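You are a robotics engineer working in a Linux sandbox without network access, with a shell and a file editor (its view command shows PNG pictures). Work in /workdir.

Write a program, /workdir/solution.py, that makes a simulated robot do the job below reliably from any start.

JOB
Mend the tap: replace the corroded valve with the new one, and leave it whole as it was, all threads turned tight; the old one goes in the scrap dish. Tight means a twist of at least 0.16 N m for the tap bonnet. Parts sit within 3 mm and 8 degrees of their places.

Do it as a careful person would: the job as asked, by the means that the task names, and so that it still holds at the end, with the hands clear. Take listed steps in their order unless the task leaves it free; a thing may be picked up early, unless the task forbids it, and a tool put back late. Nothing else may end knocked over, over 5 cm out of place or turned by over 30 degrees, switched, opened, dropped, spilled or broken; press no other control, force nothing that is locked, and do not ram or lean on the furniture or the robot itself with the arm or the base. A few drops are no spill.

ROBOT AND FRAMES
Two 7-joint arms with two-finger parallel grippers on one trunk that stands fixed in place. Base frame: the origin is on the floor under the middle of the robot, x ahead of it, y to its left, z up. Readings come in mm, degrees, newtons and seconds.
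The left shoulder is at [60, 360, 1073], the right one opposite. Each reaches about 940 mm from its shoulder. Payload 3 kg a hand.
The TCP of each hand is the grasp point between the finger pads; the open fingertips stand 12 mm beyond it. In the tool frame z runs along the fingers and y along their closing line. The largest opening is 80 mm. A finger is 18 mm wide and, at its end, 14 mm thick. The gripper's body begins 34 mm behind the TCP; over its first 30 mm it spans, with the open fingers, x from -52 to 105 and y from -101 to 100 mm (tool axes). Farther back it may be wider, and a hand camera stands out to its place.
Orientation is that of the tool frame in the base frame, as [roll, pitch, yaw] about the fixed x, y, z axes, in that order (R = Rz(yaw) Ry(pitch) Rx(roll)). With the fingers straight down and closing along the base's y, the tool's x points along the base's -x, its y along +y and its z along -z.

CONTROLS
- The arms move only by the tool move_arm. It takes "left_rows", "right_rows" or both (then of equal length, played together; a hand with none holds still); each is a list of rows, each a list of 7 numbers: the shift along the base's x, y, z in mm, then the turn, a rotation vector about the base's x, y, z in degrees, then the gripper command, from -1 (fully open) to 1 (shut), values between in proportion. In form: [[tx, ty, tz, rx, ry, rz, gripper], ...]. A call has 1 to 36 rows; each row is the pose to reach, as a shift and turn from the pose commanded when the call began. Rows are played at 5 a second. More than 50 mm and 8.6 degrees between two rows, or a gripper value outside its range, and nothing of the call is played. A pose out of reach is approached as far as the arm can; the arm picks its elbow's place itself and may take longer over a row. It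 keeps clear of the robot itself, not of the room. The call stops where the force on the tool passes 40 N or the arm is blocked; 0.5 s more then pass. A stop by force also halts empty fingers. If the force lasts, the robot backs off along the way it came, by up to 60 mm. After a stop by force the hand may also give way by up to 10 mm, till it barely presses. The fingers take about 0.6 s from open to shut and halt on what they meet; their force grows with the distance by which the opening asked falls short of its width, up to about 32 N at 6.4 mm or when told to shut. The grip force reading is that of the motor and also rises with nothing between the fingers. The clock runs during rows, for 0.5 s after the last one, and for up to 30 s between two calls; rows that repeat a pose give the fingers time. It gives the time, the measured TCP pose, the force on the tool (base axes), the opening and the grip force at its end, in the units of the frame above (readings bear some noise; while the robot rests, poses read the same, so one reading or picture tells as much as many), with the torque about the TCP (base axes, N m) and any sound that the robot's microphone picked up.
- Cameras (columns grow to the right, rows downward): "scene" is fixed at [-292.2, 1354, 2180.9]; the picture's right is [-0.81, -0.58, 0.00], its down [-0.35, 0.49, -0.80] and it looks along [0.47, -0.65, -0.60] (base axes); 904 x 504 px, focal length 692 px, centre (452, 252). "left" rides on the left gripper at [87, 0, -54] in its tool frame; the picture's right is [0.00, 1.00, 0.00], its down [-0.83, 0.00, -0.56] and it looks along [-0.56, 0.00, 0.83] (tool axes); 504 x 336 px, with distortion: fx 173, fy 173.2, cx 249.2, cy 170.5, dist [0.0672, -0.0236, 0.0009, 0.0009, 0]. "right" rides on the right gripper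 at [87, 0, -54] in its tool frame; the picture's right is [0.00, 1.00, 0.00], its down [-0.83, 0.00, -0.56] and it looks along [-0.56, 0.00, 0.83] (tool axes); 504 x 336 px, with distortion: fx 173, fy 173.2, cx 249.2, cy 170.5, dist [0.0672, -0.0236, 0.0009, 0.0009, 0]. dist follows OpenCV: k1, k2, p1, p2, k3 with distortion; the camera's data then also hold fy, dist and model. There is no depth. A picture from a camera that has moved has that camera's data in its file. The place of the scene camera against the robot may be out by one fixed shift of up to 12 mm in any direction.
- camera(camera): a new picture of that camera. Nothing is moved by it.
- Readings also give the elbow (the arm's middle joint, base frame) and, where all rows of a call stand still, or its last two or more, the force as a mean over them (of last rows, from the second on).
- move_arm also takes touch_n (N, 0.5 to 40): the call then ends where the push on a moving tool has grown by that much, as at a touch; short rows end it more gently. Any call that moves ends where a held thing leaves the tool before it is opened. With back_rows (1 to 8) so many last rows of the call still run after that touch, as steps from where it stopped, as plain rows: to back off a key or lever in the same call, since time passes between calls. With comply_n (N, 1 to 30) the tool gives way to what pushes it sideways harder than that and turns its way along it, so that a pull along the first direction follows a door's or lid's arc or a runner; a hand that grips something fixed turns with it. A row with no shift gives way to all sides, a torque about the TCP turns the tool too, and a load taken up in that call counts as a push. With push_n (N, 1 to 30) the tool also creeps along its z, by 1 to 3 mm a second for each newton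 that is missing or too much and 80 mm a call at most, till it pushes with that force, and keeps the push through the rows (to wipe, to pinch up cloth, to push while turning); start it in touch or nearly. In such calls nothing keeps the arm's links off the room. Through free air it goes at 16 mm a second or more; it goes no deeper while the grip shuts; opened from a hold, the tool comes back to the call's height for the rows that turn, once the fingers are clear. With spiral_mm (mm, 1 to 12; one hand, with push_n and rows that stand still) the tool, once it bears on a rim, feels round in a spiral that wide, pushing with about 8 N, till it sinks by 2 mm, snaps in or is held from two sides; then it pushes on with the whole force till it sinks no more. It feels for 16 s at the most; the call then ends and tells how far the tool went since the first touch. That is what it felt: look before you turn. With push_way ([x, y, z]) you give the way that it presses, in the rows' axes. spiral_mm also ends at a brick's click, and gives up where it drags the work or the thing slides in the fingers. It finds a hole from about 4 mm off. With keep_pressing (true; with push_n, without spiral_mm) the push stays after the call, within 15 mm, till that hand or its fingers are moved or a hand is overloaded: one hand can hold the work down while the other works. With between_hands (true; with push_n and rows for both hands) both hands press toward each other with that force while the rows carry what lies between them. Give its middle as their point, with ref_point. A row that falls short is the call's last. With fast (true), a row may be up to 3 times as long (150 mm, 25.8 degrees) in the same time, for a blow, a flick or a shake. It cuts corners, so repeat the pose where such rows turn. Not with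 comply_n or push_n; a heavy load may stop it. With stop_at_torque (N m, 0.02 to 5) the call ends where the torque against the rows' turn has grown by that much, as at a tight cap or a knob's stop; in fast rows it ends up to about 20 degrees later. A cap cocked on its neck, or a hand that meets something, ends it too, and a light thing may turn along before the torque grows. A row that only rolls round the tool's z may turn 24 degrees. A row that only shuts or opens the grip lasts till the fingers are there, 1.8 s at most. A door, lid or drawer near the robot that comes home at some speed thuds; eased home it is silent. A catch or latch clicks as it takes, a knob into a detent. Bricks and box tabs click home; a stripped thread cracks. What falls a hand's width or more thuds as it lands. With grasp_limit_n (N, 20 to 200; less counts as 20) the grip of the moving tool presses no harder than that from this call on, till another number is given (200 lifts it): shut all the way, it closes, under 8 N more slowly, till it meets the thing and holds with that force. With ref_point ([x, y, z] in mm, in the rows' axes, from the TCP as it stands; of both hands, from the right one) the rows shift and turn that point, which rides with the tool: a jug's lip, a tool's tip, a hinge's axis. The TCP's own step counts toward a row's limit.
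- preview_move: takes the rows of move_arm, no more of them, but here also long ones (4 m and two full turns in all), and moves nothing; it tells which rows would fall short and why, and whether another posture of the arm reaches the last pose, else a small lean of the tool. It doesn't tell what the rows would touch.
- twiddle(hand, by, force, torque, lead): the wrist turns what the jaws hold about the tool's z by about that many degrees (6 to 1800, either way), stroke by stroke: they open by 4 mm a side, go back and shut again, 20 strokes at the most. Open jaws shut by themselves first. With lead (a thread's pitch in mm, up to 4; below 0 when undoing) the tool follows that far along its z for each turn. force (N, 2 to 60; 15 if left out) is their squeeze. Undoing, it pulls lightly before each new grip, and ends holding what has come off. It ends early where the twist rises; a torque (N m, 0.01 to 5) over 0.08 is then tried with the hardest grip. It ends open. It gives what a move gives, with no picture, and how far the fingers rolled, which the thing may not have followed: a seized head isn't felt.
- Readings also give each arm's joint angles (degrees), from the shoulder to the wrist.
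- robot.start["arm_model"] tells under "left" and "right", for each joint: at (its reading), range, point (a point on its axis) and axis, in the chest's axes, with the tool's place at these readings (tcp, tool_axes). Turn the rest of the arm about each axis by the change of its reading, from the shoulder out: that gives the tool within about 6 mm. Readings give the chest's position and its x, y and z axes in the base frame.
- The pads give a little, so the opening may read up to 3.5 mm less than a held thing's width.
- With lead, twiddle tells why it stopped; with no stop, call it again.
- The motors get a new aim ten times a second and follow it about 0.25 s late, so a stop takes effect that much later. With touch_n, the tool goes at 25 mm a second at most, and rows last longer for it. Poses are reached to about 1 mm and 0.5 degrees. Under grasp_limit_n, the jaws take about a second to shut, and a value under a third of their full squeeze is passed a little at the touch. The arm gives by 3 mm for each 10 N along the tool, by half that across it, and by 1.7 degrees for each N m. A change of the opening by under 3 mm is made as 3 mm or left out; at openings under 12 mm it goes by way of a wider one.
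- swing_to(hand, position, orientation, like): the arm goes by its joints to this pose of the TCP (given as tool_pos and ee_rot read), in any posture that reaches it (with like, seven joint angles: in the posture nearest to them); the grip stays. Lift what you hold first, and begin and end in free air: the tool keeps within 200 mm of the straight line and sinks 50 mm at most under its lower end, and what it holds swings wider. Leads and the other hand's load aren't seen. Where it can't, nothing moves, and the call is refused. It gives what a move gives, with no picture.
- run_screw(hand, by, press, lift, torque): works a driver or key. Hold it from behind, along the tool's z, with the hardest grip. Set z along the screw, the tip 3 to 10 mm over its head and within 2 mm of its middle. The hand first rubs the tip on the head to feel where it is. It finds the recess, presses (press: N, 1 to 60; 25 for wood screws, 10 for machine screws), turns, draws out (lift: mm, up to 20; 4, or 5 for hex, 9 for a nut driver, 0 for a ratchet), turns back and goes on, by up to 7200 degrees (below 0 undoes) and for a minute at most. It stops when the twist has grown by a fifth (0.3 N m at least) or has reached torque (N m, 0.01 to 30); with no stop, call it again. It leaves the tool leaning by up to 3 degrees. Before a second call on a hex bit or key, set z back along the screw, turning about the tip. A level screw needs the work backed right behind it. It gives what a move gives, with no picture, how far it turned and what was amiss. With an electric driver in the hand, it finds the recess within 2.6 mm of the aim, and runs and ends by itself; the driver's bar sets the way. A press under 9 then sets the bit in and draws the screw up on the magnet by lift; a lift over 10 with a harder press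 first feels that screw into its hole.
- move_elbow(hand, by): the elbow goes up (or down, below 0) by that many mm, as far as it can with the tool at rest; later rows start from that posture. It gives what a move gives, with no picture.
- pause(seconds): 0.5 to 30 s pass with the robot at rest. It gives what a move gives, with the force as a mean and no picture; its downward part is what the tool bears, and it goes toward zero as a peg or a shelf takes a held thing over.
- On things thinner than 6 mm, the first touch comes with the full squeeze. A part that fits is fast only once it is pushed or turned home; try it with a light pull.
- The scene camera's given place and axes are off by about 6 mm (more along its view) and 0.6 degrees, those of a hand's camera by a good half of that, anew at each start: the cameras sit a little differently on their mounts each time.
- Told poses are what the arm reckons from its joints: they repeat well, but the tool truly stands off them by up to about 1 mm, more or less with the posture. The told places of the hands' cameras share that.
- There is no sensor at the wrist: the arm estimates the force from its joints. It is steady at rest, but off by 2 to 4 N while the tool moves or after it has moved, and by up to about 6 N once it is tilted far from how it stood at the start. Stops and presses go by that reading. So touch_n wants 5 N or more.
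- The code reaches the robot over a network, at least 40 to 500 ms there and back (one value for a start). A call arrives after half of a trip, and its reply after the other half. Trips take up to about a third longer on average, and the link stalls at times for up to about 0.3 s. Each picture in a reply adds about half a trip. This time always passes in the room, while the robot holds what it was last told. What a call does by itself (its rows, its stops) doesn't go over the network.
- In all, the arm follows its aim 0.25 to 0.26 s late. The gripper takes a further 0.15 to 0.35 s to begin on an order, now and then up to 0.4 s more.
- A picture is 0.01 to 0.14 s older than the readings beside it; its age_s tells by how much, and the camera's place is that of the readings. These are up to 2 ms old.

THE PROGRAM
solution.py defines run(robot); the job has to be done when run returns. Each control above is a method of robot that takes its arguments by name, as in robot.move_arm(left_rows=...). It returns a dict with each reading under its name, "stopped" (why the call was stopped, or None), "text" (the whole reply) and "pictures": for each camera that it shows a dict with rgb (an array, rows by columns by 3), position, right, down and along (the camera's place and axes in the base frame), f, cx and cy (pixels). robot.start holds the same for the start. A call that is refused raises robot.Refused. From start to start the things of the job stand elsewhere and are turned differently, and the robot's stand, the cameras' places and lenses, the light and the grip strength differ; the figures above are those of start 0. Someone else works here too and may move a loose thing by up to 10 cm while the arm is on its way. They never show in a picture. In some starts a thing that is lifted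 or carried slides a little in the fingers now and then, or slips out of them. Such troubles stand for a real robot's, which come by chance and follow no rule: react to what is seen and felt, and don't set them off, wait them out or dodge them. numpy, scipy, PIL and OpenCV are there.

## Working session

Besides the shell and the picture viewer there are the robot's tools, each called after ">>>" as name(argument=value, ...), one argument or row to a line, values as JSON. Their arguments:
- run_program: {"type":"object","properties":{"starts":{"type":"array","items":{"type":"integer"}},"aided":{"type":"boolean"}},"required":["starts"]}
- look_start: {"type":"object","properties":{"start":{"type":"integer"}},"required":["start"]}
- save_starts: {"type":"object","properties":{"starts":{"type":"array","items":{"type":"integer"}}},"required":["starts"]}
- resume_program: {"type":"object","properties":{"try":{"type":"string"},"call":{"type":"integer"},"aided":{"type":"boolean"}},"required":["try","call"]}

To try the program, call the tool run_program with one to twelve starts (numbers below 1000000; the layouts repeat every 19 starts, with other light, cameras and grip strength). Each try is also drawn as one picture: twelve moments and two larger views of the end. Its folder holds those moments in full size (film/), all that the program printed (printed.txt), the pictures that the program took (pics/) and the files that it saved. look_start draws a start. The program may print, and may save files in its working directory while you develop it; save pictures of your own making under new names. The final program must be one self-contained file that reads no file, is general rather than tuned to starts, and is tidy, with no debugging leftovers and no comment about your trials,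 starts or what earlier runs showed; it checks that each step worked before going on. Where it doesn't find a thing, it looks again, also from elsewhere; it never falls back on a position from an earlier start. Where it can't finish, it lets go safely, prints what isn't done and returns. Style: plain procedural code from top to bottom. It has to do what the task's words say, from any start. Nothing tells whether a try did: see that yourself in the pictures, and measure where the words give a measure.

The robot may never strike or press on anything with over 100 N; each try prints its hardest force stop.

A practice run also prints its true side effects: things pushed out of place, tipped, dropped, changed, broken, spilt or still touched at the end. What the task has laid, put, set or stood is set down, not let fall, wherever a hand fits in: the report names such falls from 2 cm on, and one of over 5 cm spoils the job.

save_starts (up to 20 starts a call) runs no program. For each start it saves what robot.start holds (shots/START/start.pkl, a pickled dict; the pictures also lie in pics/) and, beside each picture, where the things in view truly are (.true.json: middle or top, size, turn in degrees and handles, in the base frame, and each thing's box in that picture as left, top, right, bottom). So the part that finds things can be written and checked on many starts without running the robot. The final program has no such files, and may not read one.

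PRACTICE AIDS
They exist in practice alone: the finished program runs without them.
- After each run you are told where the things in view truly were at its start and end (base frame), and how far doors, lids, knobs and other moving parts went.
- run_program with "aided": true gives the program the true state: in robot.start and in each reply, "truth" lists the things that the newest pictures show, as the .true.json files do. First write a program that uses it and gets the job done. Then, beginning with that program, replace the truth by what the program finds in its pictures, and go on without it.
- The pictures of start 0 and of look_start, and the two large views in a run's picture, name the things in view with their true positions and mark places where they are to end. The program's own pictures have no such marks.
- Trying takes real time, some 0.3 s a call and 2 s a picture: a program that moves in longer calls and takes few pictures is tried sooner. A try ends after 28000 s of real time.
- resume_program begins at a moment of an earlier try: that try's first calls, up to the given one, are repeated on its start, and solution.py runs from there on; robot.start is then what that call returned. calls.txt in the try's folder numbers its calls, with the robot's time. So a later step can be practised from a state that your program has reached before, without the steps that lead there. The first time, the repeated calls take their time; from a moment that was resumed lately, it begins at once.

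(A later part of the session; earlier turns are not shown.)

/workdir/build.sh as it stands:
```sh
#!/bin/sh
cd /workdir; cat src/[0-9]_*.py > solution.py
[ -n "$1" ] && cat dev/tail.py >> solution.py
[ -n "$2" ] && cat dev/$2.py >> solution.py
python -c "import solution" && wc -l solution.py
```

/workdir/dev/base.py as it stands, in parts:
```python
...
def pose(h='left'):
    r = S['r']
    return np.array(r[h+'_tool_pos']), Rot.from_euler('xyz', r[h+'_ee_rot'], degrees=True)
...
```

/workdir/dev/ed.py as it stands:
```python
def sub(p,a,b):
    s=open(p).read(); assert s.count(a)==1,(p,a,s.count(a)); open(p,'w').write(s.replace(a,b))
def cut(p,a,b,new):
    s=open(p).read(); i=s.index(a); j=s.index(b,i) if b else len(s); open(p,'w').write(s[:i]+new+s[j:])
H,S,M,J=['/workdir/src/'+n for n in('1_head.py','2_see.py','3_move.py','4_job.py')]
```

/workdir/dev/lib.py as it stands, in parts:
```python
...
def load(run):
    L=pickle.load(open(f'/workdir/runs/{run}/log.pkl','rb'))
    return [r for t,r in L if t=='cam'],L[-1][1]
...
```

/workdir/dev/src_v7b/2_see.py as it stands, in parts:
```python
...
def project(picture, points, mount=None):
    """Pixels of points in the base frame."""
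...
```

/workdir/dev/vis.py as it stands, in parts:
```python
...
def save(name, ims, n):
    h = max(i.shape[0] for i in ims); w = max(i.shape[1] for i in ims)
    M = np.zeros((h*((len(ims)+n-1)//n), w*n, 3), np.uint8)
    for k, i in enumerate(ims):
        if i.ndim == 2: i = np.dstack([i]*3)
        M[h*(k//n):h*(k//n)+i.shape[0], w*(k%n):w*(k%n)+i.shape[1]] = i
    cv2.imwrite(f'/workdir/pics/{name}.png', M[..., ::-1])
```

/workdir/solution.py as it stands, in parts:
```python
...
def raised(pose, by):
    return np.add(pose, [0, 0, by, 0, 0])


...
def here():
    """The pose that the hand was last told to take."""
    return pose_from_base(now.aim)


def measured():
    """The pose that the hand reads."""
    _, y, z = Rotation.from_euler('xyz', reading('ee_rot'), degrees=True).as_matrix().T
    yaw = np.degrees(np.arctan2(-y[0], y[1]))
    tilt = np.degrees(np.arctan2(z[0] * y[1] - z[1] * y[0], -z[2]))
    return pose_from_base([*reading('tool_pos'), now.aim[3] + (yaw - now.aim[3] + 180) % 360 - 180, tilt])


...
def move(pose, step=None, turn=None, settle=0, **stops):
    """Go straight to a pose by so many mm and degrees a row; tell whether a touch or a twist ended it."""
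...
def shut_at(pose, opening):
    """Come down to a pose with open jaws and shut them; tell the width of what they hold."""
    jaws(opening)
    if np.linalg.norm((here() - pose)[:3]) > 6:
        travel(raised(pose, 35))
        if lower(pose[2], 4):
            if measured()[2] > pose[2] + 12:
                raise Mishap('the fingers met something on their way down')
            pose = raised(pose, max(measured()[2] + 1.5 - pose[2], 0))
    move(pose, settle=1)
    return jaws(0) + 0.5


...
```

View /workdir/runs/045_start263/film.png

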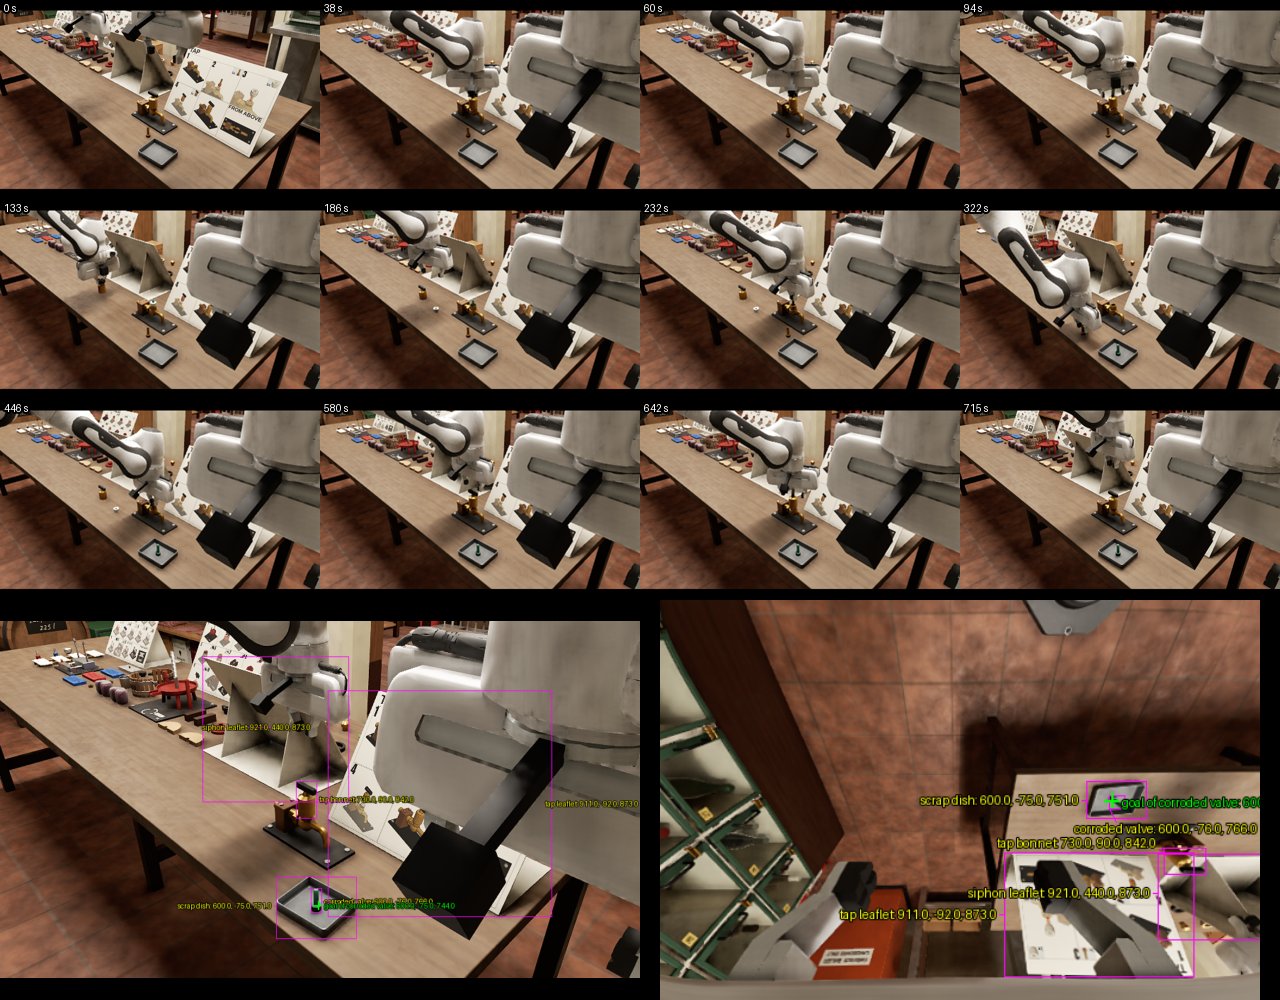

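```bash
cd /workdir; grep -n "#393 " -B12 -A6 runs/045_start263/trace.txt | cut -c1-330; grep -n "set_down" -A8 runs/045_start266/trace.txt | head -9 | cut -c1-400;  grep -c comes_loose runs/045_start26*/trace.txt
```

```text
676- 522.8      > shut_at (-44.70 315.13 57 -1.71 0) 70
677- 524.5       #388 [-45.4 315.0 138.9 -55.2 -0.1] e[-0.5 -0.1 -0.1] g70.0 F[-1.5 0.3 -1.1] T0.03  
678- 526.4       #389 [-44.9 315.3 138.9 -1.7 0.1] e[-0.2 0.1 -0.1] g70.0 F[-1.2 0.5 -1.7] T0.06  
679- 527.4       #390 [-45.0 315.3 92.0 -1.6 0.1] e[-0.3 0.1 0.0] g70.0 F[-1.5 -0.4 -0.4] T0.12  
680- 529.2       #391 [-44.7 314.8 76.0 -1.6 0.0] e g70.0 F[-0.3 -0.8 -0.8] T0.05 stopped in row 7 (left hand): the force on the tool changed  stopped in row 7 (left hand): the force on the tool changed by as much as was asked; the commanded pose now lies on the row's line, as far along as the tool got
681- 530.2       #392 [-44.6 314.8 76.0 -1.6 0.0] e g70.0 F[-0.6 -0.7 -0.8] T0.06 stopped in row 2 (left hand): the force on the tool changed  stopped in row 2 (left hand): the force on the tool changed by as much as was asked; the commanded pose now lies on the row's line, as far along as the tool got
682- 530.2      ! shut_at Mishap('the fingers met something on their way down')
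683- 530.2     ! grip Mishap('the fingers met something on their way down')
684- 530.2    ! centre Mishap('the fingers met something on their way down')
685- 530.2   ! fetch Mishap('the fingers met something on their way down')
686- 530.2  ! fit Mishap('the fingers met something on their way down')
687- 530.2  > draw_back 30
688: 531.2   #393 [-44.6 314.8 76.0 -1.6 0.0] e g79.9 F[-1.2 -0.9 -0.5] T0.12 stopped in row 1 (left hand): the force on the tool passed i stops so far: 1, the hardest at 40 N | stopped in row 1 (left hand): the force on the tool passed its limit at 40 N (the readings are from after the stop); the commanded pose is now the measu
689- 531.2  ! draw_back Mishap('the hand did not get to its aim (stopped in row 1 (left hand): the force on the tool passed its limit at 40 N (the readings are from after the stop); the commanded pose is now the measured one)')
690- 531.2  > draw_back 30
691- 532.5   #394 [-45.1 314.6 106.3 -1.6 0.0] e[-0.5 -0.2 0.3] g79.9 F[0.3 0.0 -0.3] T0.02  stops so far: 1, the hardest at 40 N
692- 532.5  > fit bonnet
693- 532.5   > fetch bonnet
694- 532.5    > locate bonnet
142: 155.1    > set_down [-45.0 315.0 57.0 -90.0 0.0]
143- 158.7     #84 [-0.1 -0.3 172.7 45.1 0.0] e[-0.1 -0.3 0.7] g11.8 F[-0.7 0.4 -1.9] T0.12  
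144- 163.2     #85 [-45.0 315.6 172.4 -89.6 0.2] e[-0.0 0.6 0.4] g11.8 F[-0.2 0.2 0.3] T0.13  
145- 164.9     #86 [-44.4 314.7 92.8 -90.1 0.2] e[0.6 -0.3 0.8] g11.8 F[-0.4 -0.5 0.9] T0.04  
146- 168.4     #87 [-45.1 315.5 63.9 -90.1 0.1] e g11.8 F[-0.7 -0.6 1.7] T0.23 stopped in row 13 (left hand): the force on the tool changed stopped in row 13 (left hand): the force on the tool changed by as much as was asked; the commanded pose now lies on the row's line, as far along as the tool got
147- 169.9     #88 [-44.9 315.2 63.8 -90.0 -0.1] e g11.8 F[-1.1 -0.6 1.8] T0.02 stopped in row 3 (left hand): the force on the tool changed  stopped in row 3 (left hand): the force on the tool changed by as much as was asked; the commanded pose now lies on the row's line, as far along as the tool got
148- 169.9     > let_go bonnet
149- 171.7      #89 [-44.9 315.2 63.8 -90.0 -0.1] e[0.1 0.2 0.0] g70.3 F[-1.0 -0.7 1.9] T0.02  
150- 172.8      #90 [-45.5 314.7 92.9 -90.0 -0.1] e[-0.5 -0.3 -0.9] g70.3 F[-0.8 0.7 -0.7] T0.18  
runs/045_start260/trace.txt:8
runs/045_start261/trace.txt:6
runs/045_start262/trace.txt:8
runs/045_start263/trace.txt:14
runs/045_start264/trace.txt:8
runs/045_start265/trace.txt:6
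runs/045_start266/trace.txt:8
runs/045_start267/trace.txt:6
```

```bash
cd /workdir/dev; python - <<'E'
from ed import *
sub(J,'''            if measured()[2] > pose[2] + 12:
                raise Mishap''','''            if measured()[2] > pose[2] + 12:
                move(raised(here(), 10))
                raise Mishap''')
E
cd ..; cp -r src dev/src_v8; ./build.sh; grep -n "_LOG\|pickle\|open(\|development\|trial\|start [0-9]" solution.py; tail -12 solution.py; awk 'length>120' solution.py | wc -l; python -m pyflakes solution.py 2>&1 | head; md5sum solution.py
```

```text
1171 solution.py
            steps.pop(0)
        print('The tap is mended.')
    except Exception as trouble:
        print(f'Stopped: {trouble}. Not done: {"; ".join(step[0] for step in steps)}.')
    with contextlib.suppress(Stuck, robot.Refused):
        if now.held:
            put_aside()
    with contextlib.suppress(Stuck, robot.Refused):
        if now.held:
            lower(0)
            let_go(now.held)
        draw_back(100)
0
python3.13: No module named pyflakes
71c85c07961305907abaf415c3c2dc6f  solution.py
```

>>> run_program(
  starts=[268,269,270,271,272,273,274,275,276,277,278,279],
)

```text
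start 268: the program ran to its end; ended at 515 s after 339 calls; force stops 0; side effects: none; picture: runs/046_start268/film.png
truly, at the start (base frame, mm): new valve middle [546.0, 11.0, 762.0], turned 55.0 degrees; tap bonnet middle [680.0, 190.0, 842.0], turned -90.0 degrees; scrap top [710.0, -80.0, 744.0], turned -90.0 degrees
truly, at the end (base frame, mm): guide bush middle [680.0, 190.0, 820.0], turned -122.0 degrees; tap bonnet middle [680.0, 190.0, 842.0], turned -91.0 degrees; corroded valve middle [710.0, -82.0, 766.0], turned -105.0 degrees; scrap top [711.0, -81.0, 744.0], turned -90.0 degrees; tap leaflet middle [890.0, 82.0, 873.0], turned -93.0 degrees; scrap dish middle [711.0, -81.0, 751.0], turned -90.0 degrees; siphon leaflet middle [871.0, 540.0, 873.0], turned 90.0 degrees
The tap is mended.

start 269: the program ran to its end; ended at 634 s after 386 calls; force stops 0; side effects: none; picture: runs/046_start269/film.png
truly, at the start (base frame, mm): new valve middle [451.0, 114.0, 762.0], turned 153.0 degrees; tap bonnet middle [380.0, 90.0, 842.0], turned -90.0 degrees; scrap top [410.0, -180.0, 744.0], turned -90.0 degrees; siphon leaflet middle [571.0, 440.0, 873.0], turned 90.0 degrees; tap leaflet middle [587.0, -23.0, 873.0], turned -87.0 degrees; scrap dish middle [410.0, -180.0, 751.0], turned -90.0 degrees; siphon flask middle [770.0, -160.0, 823.0], turned -90.0 degrees; ice tube middle [770.0, -80.0, 786.0], turned -90.0 degrees; parts holder middle [770.0, -78.0, 768.0], turned 90.0 degrees
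truly, at the end (base frame, mm): tap bonnet middle [380.0, 90.0, 842.0], turned -91.0 degrees; corroded valve middle [410.0, -181.0, 766.0], turned -105.0 degrees; scrap top [410.0, -181.0, 744.0], turned -90.0 degrees; tap leaflet middle [587.0, -23.0, 873.0], turned -87.0 degrees; scrap dish middle [410.0, -181.0, 751.0], turned -90.0 degrees; siphon leaflet middle [571.0, 440.0, 873.0], turned 90.0 degrees
Mishap: the guide bush is not felt where it is seen.
The tap is mended.

start 270: the program ran to its end; ended at 616 s after 365 calls; force stops 0; side effects: none; picture: runs/046_start270/film.png
truly, at the start (base frame, mm): new valve middle [628.0, -58.0, 762.0], turned 116.0 degrees; tap bonnet middle [686.0, 78.0, 842.0], turned -135.0 degrees; scrap top [454.0, -57.0, 744.0], turned -4.0 degrees; tap leaflet middle [701.0, -180.0, 873.0], turned -137.0 degrees; scrap dish middle [454.0, -57.0, 751.0], turned -4.0 degrees
truly, at the end (base frame, mm): guide bush middle [686.0, 78.0, 820.0], turned -136.0 degrees; tap bonnet middle [686.0, 78.0, 842.0], turned -136.0 degrees; corroded valve middle [455.0, -57.0, 766.0], turned -150.0 degrees; scrap top [454.0, -57.0, 744.0], turned -4.0 degrees; tap leaflet middle [701.0, -180.0, 873.0], turned -137.0 degrees; scrap dish middle [454.0, -57.0, 751.0], turned -4.0 degrees; siphon leaflet middle [1069.0, 190.0, 873.0], turned 45.0 degrees; square iron post middle [909.0, -251.0, 813.0], turned 45.0 degrees
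The tap is mended.

start 271: the program ran to its end; ended at 549 s after 340 calls; force stops 0; side effects: none; picture: runs/046_start271/film.png
truly, at the start (base frame, mm): new valve middle [590.0, 8.0, 762.0], turned -74.0 degrees; tap bonnet middle [630.0, 140.0, 842.0], turned -90.0 degrees; scrap top [660.0, -130.0, 744.0], turned -90.0 degrees; scrap dish middle [660.0, -130.0, 751.0], turned -90.0 degrees; tap leaflet middle [843.0, 7.0, 873.0], turned -88.0 degrees; siphon leaflet middle [821.0, 490.0, 873.0], turned 90.0 degrees
truly, at the end (base frame, mm): guide bush middle [630.0, 140.0, 820.0], turned -90.0 degrees; tap bonnet middle [630.0, 140.0, 842.0], turned -91.0 degrees; corroded valve middle [661.0, -130.0, 766.0], turned -105.0 degrees; scrap top [661.0, -130.0, 744.0], turned -90.0 degrees; tap leaflet middle [843.0, 7.0, 873.0], turned -88.0 degrees; scrap dish middle [661.0, -130.0, 751.0], turned -90.0 degrees; siphon leaflet middle [821.0, 490.0, 873.0], turned 90.0 degrees
The tap is mended.

start 272: the program ran to its end; ended at 569 s after 341 calls; force stops 0; side effects: none; picture: runs/046_start272/film.png
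truly, at the start (base frame, mm): new valve middle [605.0, 56.0, 762.0], turned -168.0 degrees; tap bonnet middle [730.0, 140.0, 842.0], turned -90.0 degrees; scrap top [684.0, -120.0, 744.0], turned -63.0 degrees; scrap dish middle [684.0, -120.0, 751.0], turned -63.0 degrees
truly, at the end (base frame, mm): guide bush middle [730.0, 139.0, 820.0], turned -90.0 degrees; tap bonnet middle [730.0, 140.0, 842.0], turned -91.0 degrees; corroded valve middle [685.0, -122.0, 766.0], turned -90.0 degrees; scrap top [685.0, -121.0, 744.0], turned -63.0 degrees; tap leaflet middle [883.0, 17.0, 873.0], turned -85.0 degrees; scrap dish middle [685.0, -121.0, 751.0], turned -63.0 degrees; siphon leaflet middle [921.0, 490.0, 873.0], turned 90.0 degrees; square iron post middle [1120.0, 65.0, 813.0], turned 90.0 degrees
The tap is mended.

start 273: the program ran to its end; ended at 689 s after 460 calls; force stops 0; side effects: none; picture: runs/046_start273/film.png
truly, at the start (base frame, mm): new valve middle [535.0, 99.0, 762.0], turned -25.0 degrees; tap bonnet middle [680.0, 140.0, 842.0], turned -90.0 degrees; scrap top [647.0, -111.0, 744.0], turned -171.0 degrees; scrap dish middle [647.0, -111.0, 751.0], turned -171.0 degrees
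truly, at the end (base frame, mm): new valve middle [680.0, 140.0, 820.0], turned 101.0 degrees; guide bush middle [680.0, 140.0, 820.0], turned 171.0 degrees; tap bonnet middle [680.0, 140.0, 842.0], turned -90.0 degrees; corroded valve middle [648.0, -112.0, 766.0], turned -143.0 degrees; scrap top [647.0, -111.0, 744.0], turned -171.0 degrees; tap leaflet middle [863.0, 10.0, 873.0], turned -91.0 degrees; scrap dish middle [647.0, -111.0, 751.0], turned -171.0 degrees; siphon leaflet middle [871.0, 490.0, 873.0], turned 90.0 degrees; square iron post middle [1070.0, 65.0, 813.0], turned 90.0 degrees
Mishap: the guide bush slipped out of the fingers.
Mishap: the new valve slipped out of the fingers.
The tap is mended.

start 274: the program ran to its end; ended at 556 s after 338 calls; force stops 0; side effects: none; picture: runs/046_start274/film.png
truly, at the start (base frame, mm): new valve middle [671.0, 29.0, 762.0], turned -166.0 degrees; tap bonnet middle [730.0, 140.0, 842.0], turned -90.0 degrees; scrap top [715.0, -75.0, 744.0], turned -44.0 degrees; scrap dish middle [715.0, -75.0, 751.0], turned -44.0 degrees; tap leaflet middle [947.0, 8.0, 873.0], turned -91.0 degrees
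truly, at the end (base frame, mm): guide bush middle [731.0, 139.0, 820.0], turned -90.0 degrees; tap bonnet middle [730.0, 140.0, 842.0], turned -91.0 degrees; corroded valve middle [716.0, -75.0, 766.0], turned -75.0 degrees; scrap top [715.0, -75.0, 744.0], turned -44.0 degrees; tap leaflet middle [947.0, 8.0, 873.0], turned -91.0 degrees; scrap dish middle [715.0, -75.0, 751.0], turned -44.0 degrees; siphon leaflet middle [921.0, 490.0, 873.0], turned 90.0 degrees
The tap is mended.

start 275: the program ran to its end; ended at 659 s after 372 calls; force stops 0; side effects: none; picture: runs/046_start275/film.png
truly, at the start (base frame, mm): new valve middle [600.0, 52.0, 762.0], turned -92.0 degrees; tap bonnet middle [730.0, 140.0, 842.0], turned -90.0 degrees; scrap top [658.0, -116.0, 744.0], turned 177.0 degrees; scrap dish middle [658.0, -116.0, 751.0], turned 177.0 degrees; tap leaflet middle [880.0, -36.0, 873.0], turned -90.0 degrees
truly, at the end (base frame, mm): new valve middle [730.0, 139.0, 820.0], turned -92.0 degrees; guide bush middle [731.0, 140.0, 820.0], turned -96.0 degrees; tap bonnet middle [730.0, 140.0, 842.0], turned -91.0 degrees; corroded valve middle [658.0, -115.0, 766.0], turned -144.0 degrees; scrap top [658.0, -116.0, 744.0], turned 177.0 degrees; tap leaflet middle [880.0, -36.0, 873.0], turned -90.0 degrees; scrap dish middle [658.0, -116.0, 751.0], turned 177.0 degrees; siphon leaflet middle [921.0, 490.0, 873.0], turned 90.0 degrees
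Mishap: the guide bush slipped out of the fingers.
The tap is mended.

start 276: the program ran to its end; ended at 599 s after 388 calls; force stops 1, the hardest at 40 N; side effects: none; picture: runs/046_start276/film.png
truly, at the start (base frame, mm): new valve middle [733.0, 13.0, 762.0], turned 146.0 degrees; tap bonnet middle [680.0, 190.0, 842.0], turned -90.0 degrees; scrap top [710.0, -80.0, 744.0], turned -90.0 degrees; scrap dish middle [710.0, -80.0, 751.0], turned -90.0 degrees
truly, at the end (base frame, mm): new valve middle [680.0, 190.0, 820.0], turned 145.0 degrees; guide bush middle [681.0, 190.0, 820.0], turned -94.0 degrees; tap bonnet middle [680.0, 190.0, 842.0], turned -92.0 degrees; corroded valve middle [709.0, -81.0, 766.0], turned -105.0 degrees; scrap top [710.0, -80.0, 744.0], turned -90.0 degrees; tap leaflet middle [886.0, 58.0, 873.0], turned -93.0 degrees; scrap dish middle [710.0, -80.0, 751.0], turned -90.0 degrees; siphon leaflet middle [871.0, 540.0, 873.0], turned 90.0 degrees; square iron post middle [1070.0, 115.0, 813.0], turned 90.0 degrees
Mishap: the hand did not get to its aim (stopped in row 1 (left hand): the force on the tool passed its limit at 40 N (the readings are from after the stop); the commanded pose is now the measured one).
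The tap is mended.

start 277: the program ran to its end; ended at 522 s after 340 calls; force stops 0; side effects: none; picture: runs/046_start277/film.png
truly, at the start (base frame, mm): new valve middle [661.0, -2.0, 762.0], turned 179.0 degrees; tap bonnet middle [730.0, 140.0, 842.0], turned -90.0 degrees; scrap top [760.0, -130.0, 744.0], turned -90.0 degrees; scrap dish middle [760.0, -130.0, 751.0], turned -90.0 degrees
truly, at the end (base frame, mm): new valve middle [730.0, 139.0, 820.0], turned 178.0 degrees; guide bush middle [730.0, 139.0, 820.0], turned -90.0 degrees; tap bonnet middle [730.0, 140.0, 842.0], turned -91.0 degrees; corroded valve middle [765.0, -131.0, 766.0], turned -105.0 degrees; scrap top [761.0, -131.0, 744.0], turned -90.0 degrees; tap leaflet middle [932.0, 42.0, 873.0], turned -89.0 degrees; scrap dish middle [761.0, -131.0, 751.0], turned -90.0 degrees; siphon leaflet middle [921.0, 490.0, 873.0], turned 90.0 degrees
The tap is mended.

start 278: the program ran to its end; ended at 761 s after 423 calls; force stops 0; side effects: none; picture: runs/046_start278/film.png
truly, at the start (base frame, mm): new valve middle [636.0, -163.0, 762.0], turned -104.0 degrees; tap bonnet middle [630.0, 90.0, 842.0], turned -90.0 degrees; scrap top [508.0, 5.0, 744.0], turned 125.0 degrees; tap leaflet middle [815.0, -51.0, 873.0], turned -100.0 degrees; scrap dish middle [508.0, 5.0, 751.0], turned 125.0 degrees
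truly, at the end (base frame, mm): new valve middle [630.0, 90.0, 820.0], turned -87.0 degrees; guide bush middle [630.0, 89.0, 820.0], turned -45.0 degrees; tap bonnet middle [630.0, 90.0, 842.0], turned -91.0 degrees; corroded valve middle [508.0, 5.0, 766.0], turned -90.0 degrees; scrap top [508.0, 5.0, 744.0], turned 125.0 degrees; tap leaflet middle [815.0, -51.0, 873.0], turned -100.0 degrees; scrap dish middle [508.0, 5.0, 751.0], turned 125.0 degrees; siphon leaflet middle [821.0, 440.0, 873.0], turned 90.0 degrees
Mishap: the guide bush is not felt where it is seen.
The tap is mended.

start 279: the program ran to its end; ended at 704 s after 476 calls; force stops 0; side effects: none; picture: runs/046_start279/film.png
truly, at the start (base frame, mm): new valve middle [784.0, 19.0, 762.0], turned -134.0 degrees; tap bonnet middle [730.0, 140.0, 842.0], turned -90.0 degrees; scrap top [760.0, -130.0, 744.0], turned -90.0 degrees; scrap dish middle [760.0, -130.0, 751.0], turned -90.0 degrees; tap leaflet middle [932.0, 26.0, 873.0], turned -91.0 degrees
truly, at the end (base frame, mm): new valve middle [731.0, 140.0, 820.0], turned -119.0 degrees; guide bush middle [731.0, 140.0, 820.0], turned -69.0 degrees; tap bonnet middle [730.0, 140.0, 842.0], turned -91.0 degrees; corroded valve middle [764.0, -132.0, 766.0], turned -104.0 degrees; scrap top [760.0, -130.0, 744.0], turned -90.0 degrees; tap leaflet middle [932.0, 26.0, 873.0], turned -91.0 degrees; scrap dish middle [760.0, -130.0, 751.0], turned -90.0 degrees; siphon leaflet middle [921.0, 490.0, 873.0], turned 90.0 degrees
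Mishap: the guide bush slipped out of the fingers.
Mishap: the guide bush slipped out of the fingers.
The tap is mended.
```

```bash
cd /workdir; ls runs/046_start276 runs/046_start276/film; cat runs/046_start276/calls.txt | awk '{printf "%s:%s:%s ",$1,$2,substr($4,1,3)}' | fold -w 200; python - <<'E'
from PIL import Image, ImageDraw
import glob
starts=[268,269,270,271,272,274]
W,H=452,252
sheet=Image.new('RGB',(W*3,H*len(starts)))
for i,s in enumerate(starts):
    fs=sorted(glob.glob(f'runs/046_start{s}/film/*'))
    print(s,[f.split('/')[-1] for f in fs][:16])
E
```

```text
runs/046_start276:
calls.txt
film
film.png
pics
printed.txt
solution.py

runs/046_start276/film:
00_0s.png
01_26s.png
02_62s.png
03_85s.png
04_108s.png
05_139s.png
06_197s.png
07_247s.png
08_307s.png
09_384s.png
10_529s.png
11_599s.png
1:0.8:mov 2:3.9:mov 3:6.8:mov 4:6.9:cam 5:8.9:mov 6:9.0:cam 7:11.6:mov 8:11.7:cam 9:14.4:mov 10:14.5:cam 11:18.6:mov 12:18.7:cam 13:20.1:mov 14:21.4:mov 15:24.7:mov 16:25.9:mov 17:26.7:mov 18:31.1:mov
 19:31.9:mov 20:34.2:mov 21:35.0:mov 22:36.6:mov 23:38.8:mov 24:40.6:mov 25:41.4:mov 26:43.5:mov 27:45.9:mov 28:46.9:mov 29:48.5:mov 30:50.9:mov 31:51.6:mov 32:52.4:mov 33:54.3:mov 34:56.6:mov 35:57.6
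:mov 36:59.2:mov 37:61.6:mov 38:62.4:mov 39:63.2:mov 40:65.2:mov 41:67.6:mov 42:68.6:mov 43:70.2:mov 44:72.6:mov 45:73.4:mov 46:74.2:mov 47:76.6:mov 48:79.0:mov 49:80.0:mov 50:81.6:mov 51:84.0:mov 52:
84.8:mov 53:85.6:mov 54:87.4:mov 55:89.8:mov 56:90.8:mov 57:92.2:mov 58:94.6:mov 59:95.4:mov 60:96.2:mov 61:97.6:mov 62:100.0:mov 63:101.0:mov 64:102.6:mov 65:105.0:mov 66:105.8:mov 67:107.5:mov 68:10
8.3:mov 69:109.8:mov 70:112.2:mov 71:113.3:mov 72:114.9:mov 73:117.3:mov 74:118.1:mov 75:120.0:mov 76:120.8:mov 77:122.2:mov 78:124.5:mov 79:125.6:mov 80:127.4:mov 81:129.8:mov 82:130.5:mov 83:131.9:m
ov 84:134.1:pre 85:135.2:mov 86:139.2:mov 87:140.6:mov 88:144.5:mov 89:145.7:mov 90:147.1:mov 91:147.9:mov 92:148.9:mov 93:152.0:mov 94:153.6:mov 95:157.0:mov 96:158.2:mov 97:159.0:mov 98:160.2:mov 99
:161.0:mov 100:163.3:mov 101:164.2:mov 102:165.8:mov 103:168.7:pre 104:169.8:mov 105:171.2:mov 106:173.4:mov 107:177.2:mov 108:178.4:mov 109:179.6:mov 110:180.4:mov 111:181.6:mov 112:181.7:pre 113:182
.9:mov 114:185.9:mov 115:186.9:mov 116:187.0:cam 117:187.4:pre 118:189.8:mov 119:190.8:mov 120:190.9:cam 121:194.1:mov 122:195.7:mov 123:197.1:mov 124:200.6:mov 125:201.9:mov 126:202.7:mov 127:204.1:m
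ov 128:204.9:mov 129:207.2:mov 130:208.0:mov 131:209.2:mov 132:209.4:pre 133:210.5:mov 134:213.3:mov 135:214.5:mov 136:218.4:mov 137:219.6:mov 138:220.8:mov 139:221.8:mov 140:223.4:mov 141:223.5:pre 1
42:224.5:mov 143:225.5:mov 144:226.5:mov 145:226.6:cam 146:227.1:pre 147:229.5:mov 148:230.5:mov 149:230.5:cam 150:231.1:pre 151:233.5:mov 152:234.7:mov 153:234.8:cam 154:235.5:pre 155:238.0:mov 156:2
39.2:mov 157:239.3:cam 158:240.0:pre 159:240.8:mov 160:243.2:mov 161:244.2:mov 162:244.3:cam 163:244.8:pre 164:247.4:mov 165:248.4:mov 166:248.4:cam 167:249.2:pre 168:250.0:pre 169:251.6:mov 170:253.6
:mov 171:254.8:mov 172:257.2:mov 173:258.0:mov 174:259.1:mov 175:260.8:mov 176:263.9:pre 177:264.7:mov 178:266.7:mov 179:270.4:mov 180:271.6:mov 181:272.7:mov 182:273.6:mov 183:275.1:mov 184:275.3:pre
 185:276.4:mov 186:277.2:mov 187:278.2:mov 188:278.3:cam 189:278.9:pre 190:281.3:mov 191:282.3:mov 192:282.4:cam 193:283.1:pre 194:284.4:mov 195:286.1:mov 196:287.0:mov 197:289.4:mov 198:290.2:mov 199
:291.6:mov 200:292.9:mov 201:294.6:mov 202:295.8:mov 203:296.6:mov 204:298.8:mov 205:300.0:mov 206:300.8:mov 207:302.0:mov 208:307.1:mov 209:308.4:mov 210:309.6:mov 211:310.3:mov 212:311.1:mov 213:312
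.3:mov 214:315.6:mov 215:316.8:mov 216:317.6:mov 217:319.4:mov 218:319.5:pre 219:320.4:mov 220:322.1:mov 221:323.3:mov 222:323.4:cam 223:323.8:pre 224:326.1:mov 225:327.1:mov 226:327.2:cam 227:328.1:p
re 228:329.7:mov 229:330.7:mov 230:332.1:mov 231:334.3:mov 232:335.5:mov 233:336.2:mov 234:337.4:mov 235:338.2:mov 236:340.7:mov 237:341.4:mov 238:343.4:mov 239:344.6:mov 240:345.6:mov 241:346.7:mov 2
42:347.9:mov 243:349.7:mov 244:351.6:mov 245:352.4:mov 246:354.6:mov 247:355.8:mov 248:356.6:mov 249:357.8:mov 250:364.1:mov 251:365.3:mov 252:366.5:mov 253:367.3:mov 254:368.1:mov 255:369.3:mov 256:3
72.6:mov 257:373.9:mov 258:374.7:mov 259:376.7:mov 260:376.8:pre 261:377.6:mov 262:379.8:mov 263:380.8:mov 264:380.9:cam 265:381.4:pre 266:383.8:mov 267:384.8:mov 268:384.9:cam 269:385.7:pre 270:386.7
:mov 271:388.7:mov 272:389.7:mov 273:392.1:mov 274:392.9:mov 275:394.8:mov 276:396.0:mov 277:397.8:mov 278:399.4:mov 279:400.8:mov 280:402.1:mov 281:403.9:mov 282:404.1:pre 283:405.1:mov 284:408.7:mov
 285:409.6:mov 286:409.7:cam 287:410.3:pre 288:412.7:mov 289:413.7:mov 290:413.8:cam 291:414.6:pre 292:415.8:mov 293:417.8:mov 294:418.8:mov 295:421.2:mov 296:422.0:mov 297:423.7:mov 298:424.9:mov 299
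:426.7:mov 300:428.3:mov 301:429.9:mov 302:433.1:mov 303:434.1:mov 304:435.3:mov 305:440.6:mov 306:442.0:mov 307:443.6:mov 308:444.5:mov 309:445.3:mov 310:446.9:mov 311:448.5:mov 312:451.1:mov 313:452
.3:mov 314:453.1:mov 315:454.5:mov 316:455.3:mov 317:457.0:mov 318:459.4:mov 319:460.2:mov 320:461.6:mov 321:462.8:mov 322:464.8:mov 323:469.6:mov 324:470.8:mov 325:472.8:mov 326:475.2:mov 327:476.0:m
ov 328:478.2:mov 329:483.0:mov 330:484.2:mov 331:485.8:mov 332:488.6:mov 333:489.4:mov 334:491.4:mov 335:496.3:mov 336:497.5:mov 337:499.1:mov 338:501.5:mov 339:502.3:mov 340:504.3:mov 341:509.2:mov 3
42:510.4:mov 343:512.0:mov 344:514.9:mov 345:515.7:mov 346:517.7:mov 347:522.5:mov 348:523.7:mov 349:525.3:mov 350:527.7:mov 351:528.5:mov 352:530.5:mov 353:535.3:mov 354:536.5:mov 355:538.1:mov 356:5
40.9:mov 357:541.7:mov 358:543.8:mov 359:548.5:mov 360:549.7:mov 361:551.5:mov 362:554.3:mov 363:555.1:mov 364:556.9:mov 365:561.8:mov 366:563.0:mov 367:564.8:mov 368:566.4:mov 369:573.8:mov 370:575.2
:mov 371:576.2:mov 372:577.8:mov 373:578.8:mov 374:580.4:mov 375:581.4:mov 376:582.8:mov 377:583.8:mov 378:585.4:mov 379:586.2:mov 380:587.0:mov 381:590.0:mov 382:590.8:mov 383:592.2:mov 384:594.1:mov
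 385:595.4:mov 386:596.2:mov 387:597.4:mov 388:599.2:mov 268 ['00_0s.png', '01_24s.png', '02_47s.png', '03_75s.png', '04_99s.png', '05_124s.png', '06_157s.png', '07_203s.png', '08_253s.png', '09_333s.png', '10_416s.png', '11_515s.png']
269 ['00_0s.png', '01_24s.png', '02_58s.png', '03_80s.png', '04_116s.png', '05_147s.png', '06_208s.png', '07_260s.png', '08_361s.png', '09_447s.png', '10_583s.png', '11_634s.png']
270 ['00_0s.png', '01_25s.png', '02_59s.png', '03_83s.png', '04_105s.png', '05_148s.png', '06_189s.png', '07_262s.png', '08_326s.png', '09_405s.png', '10_558s.png', '11_616s.png']
271 ['00_0s.png', '01_25s.png', '02_54s.png', '03_76s.png', '04_99s.png', '05_126s.png', '06_169s.png', '07_217s.png', '08_271s.png', '09_339s.png', '10_445s.png', '11_549s.png']
272 ['00_0s.png', '01_26s.png', '02_61s.png', '03_84s.png', '04_107s.png', '05_134s.png', '06_188s.png', '07_238s.png', '08_294s.png', '09_363s.png', '10_501s.png', '11_569s.png']
274 ['00_0s.png', '01_26s.png', '02_56s.png', '03_79s.png', '04_101s.png', '05_130s.png', '06_173s.png', '07_220s.png', '08_274s.png', '09_344s.png', '10_452s.png', '11_556s.png']
```

View /workdir/runs/046_start276/film.png

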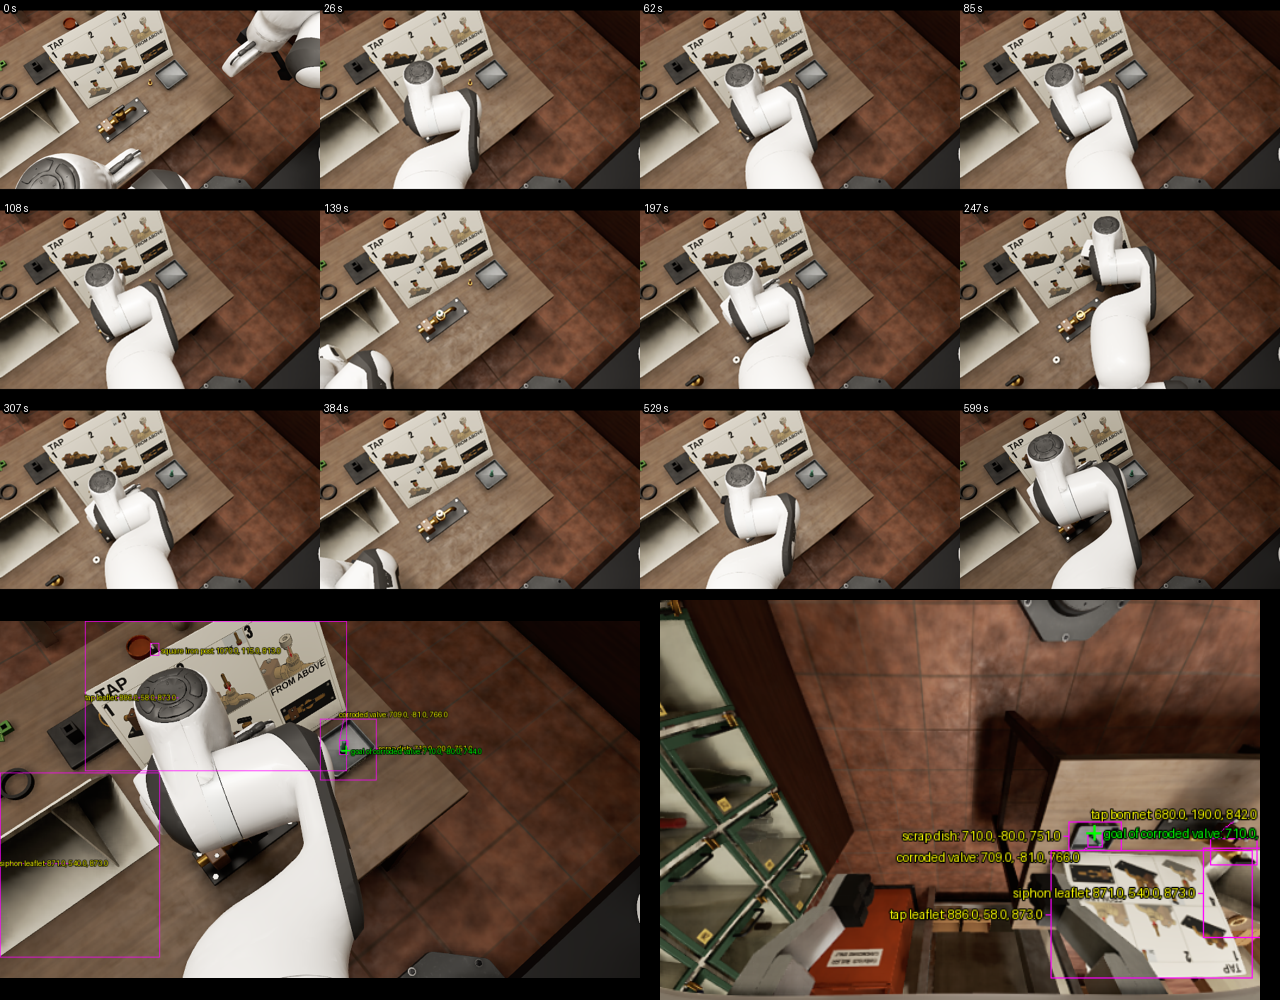

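```bash
cd /workdir; ls runs/046_start268/pics | tr '\n' ' '; python - <<'E'
from PIL import Image, ImageDraw
import glob, json, numpy as np, solution as S
taps={268:(680,190),269:(380,90),270:(686,78),271:(630,140),272:(730,140),274:(730,140)}
sheet=Image.new('RGB',(220*6,220*len(taps)))
for i,(s,(x,y)) in enumerate(taps.items()):
    fs=sorted(glob.glob(f'runs/046_start{s}/pics/*left.png'))
    k=0; got=[]
    for f in fs:
        j=json.load(open(f.replace('.png','.json')))
        j['position']=np.array(j['position'])
        if np.dot(np.array([x,y,830])-j['position'],j['along'])<20: continue
        u,v=S.project(j,np.array([[x,y,825.]]),np.zeros(6))[0]
        if 10<u<494 and 10<v<200: got.append((f,u,v))
    for k,(f,u,v) in enumerate(got[-6:]):
        im=Image.open(f).crop((int(u)-40,int(v)-40,int(u)+40,int(v)+40)).resize((220,220),Image.LANCZOS)
        ImageDraw.Draw(im).text((3,3),f'{s} {f.split("/")[-1][:3]}/{fs[-1].split("/")[-1][:3]}',fill='yellow')
        sheet.paste(im,(220*k,220*i))
sheet.save('dev/check046.png')
E
```

```text
000_left.json 000_left.png 000_right.json 000_right.png 000_scene.json 000_scene.png 004_left.json 004_left.png 006_left.json 006_left.png 008_left.json 008_left.png 011_left.json 011_left.png 013_left.json 013_left.png 142_left.json 142_left.png 146_left.json 146_left.png 174_left.json 174_left.png 178_left.json 178_left.png 182_left.json 182_left.png 187_left.json 187_left.png 192_left.json 192_left.png 196_left.json 196_left.png 229_left.json 229_left.png 233_left.json 233_left.png 274_left.json 274_left.png 279_left.json 279_left.png 
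```

View /workdir/dev/check046.png

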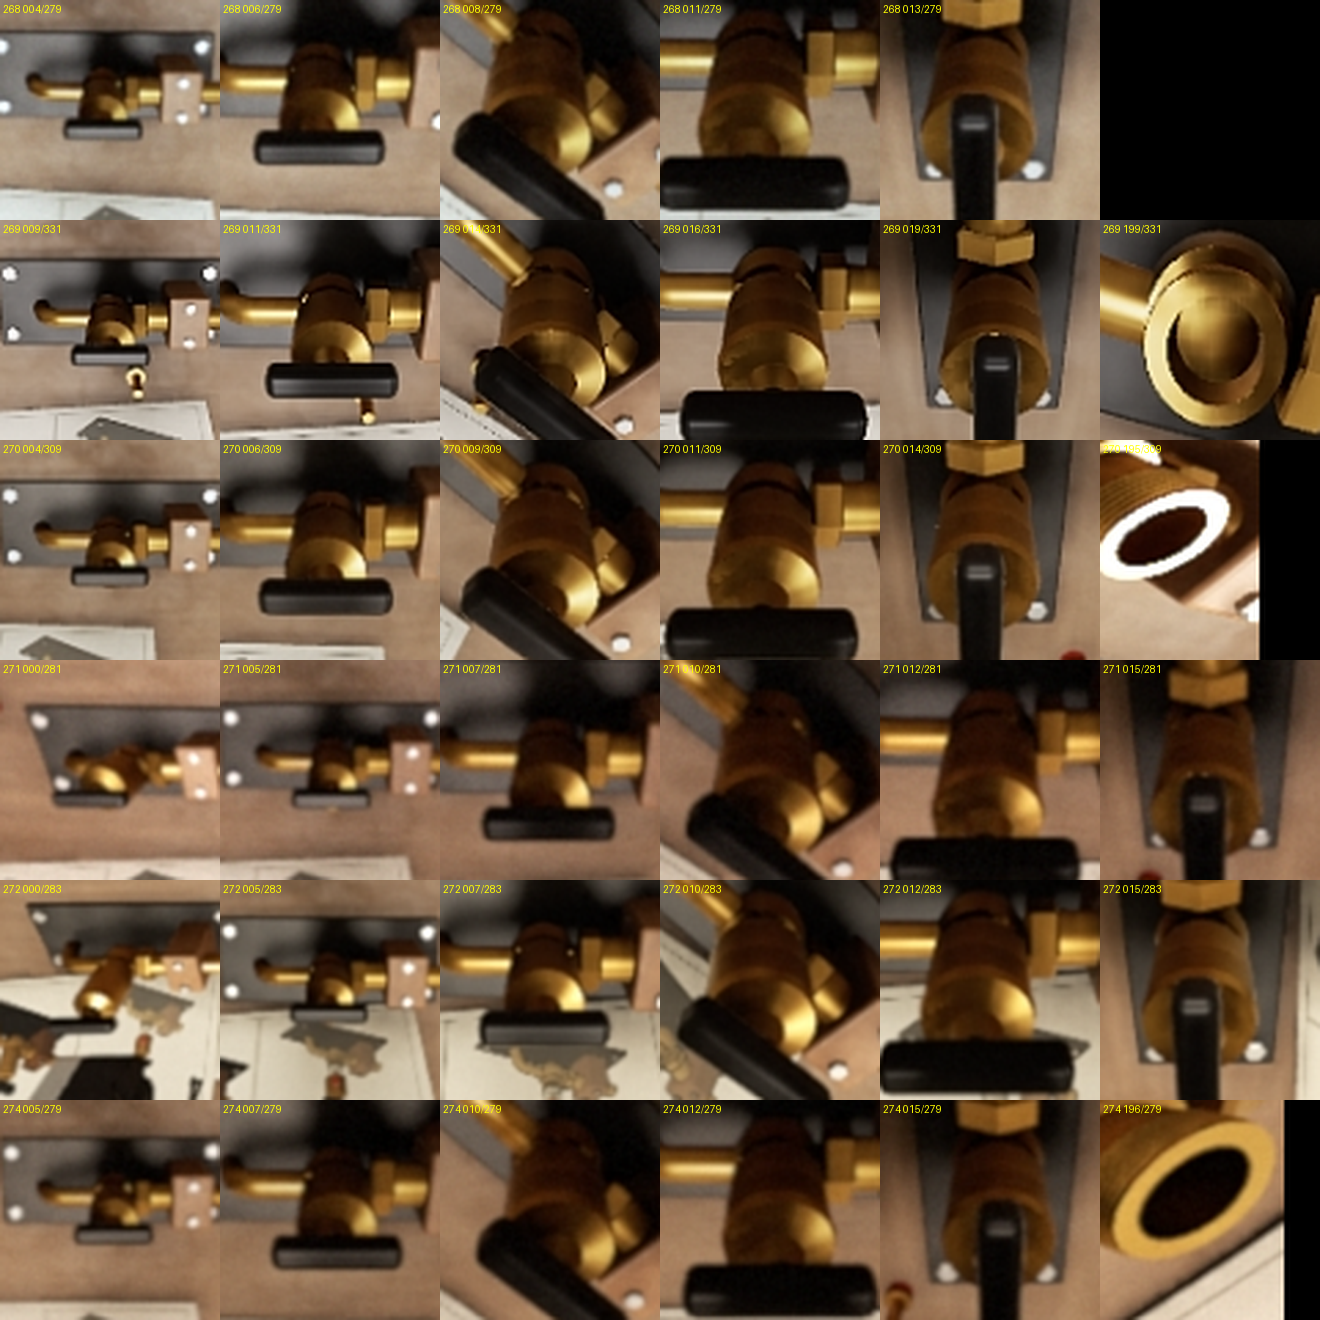

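```bash
cd /workdir; python - <<'E'
from PIL import Image, ImageDraw
import glob
starts=[268,269,270,271,272,274]
W,H=500,295
sheet=Image.new('RGB',(W*4,H*len(starts)))
for i,s in enumerate(starts):
    fs=sorted(glob.glob(f'runs/046_start{s}/film/*'))
    for k,n in enumerate((0,8,9,11)):
        im=Image.open(fs[n]); 
        if i==0 and k==0: print(im.size)
        im=im.resize((W,H),Image.LANCZOS); ImageDraw.Draw(im).text((3,3),f'{s} {fs[n].split("/")[-1]}',fill='yellow')
        sheet.paste(im,(W*k,H*i))
sheet.save('dev/check046b.png')
E
```

```text
(640, 400)
```

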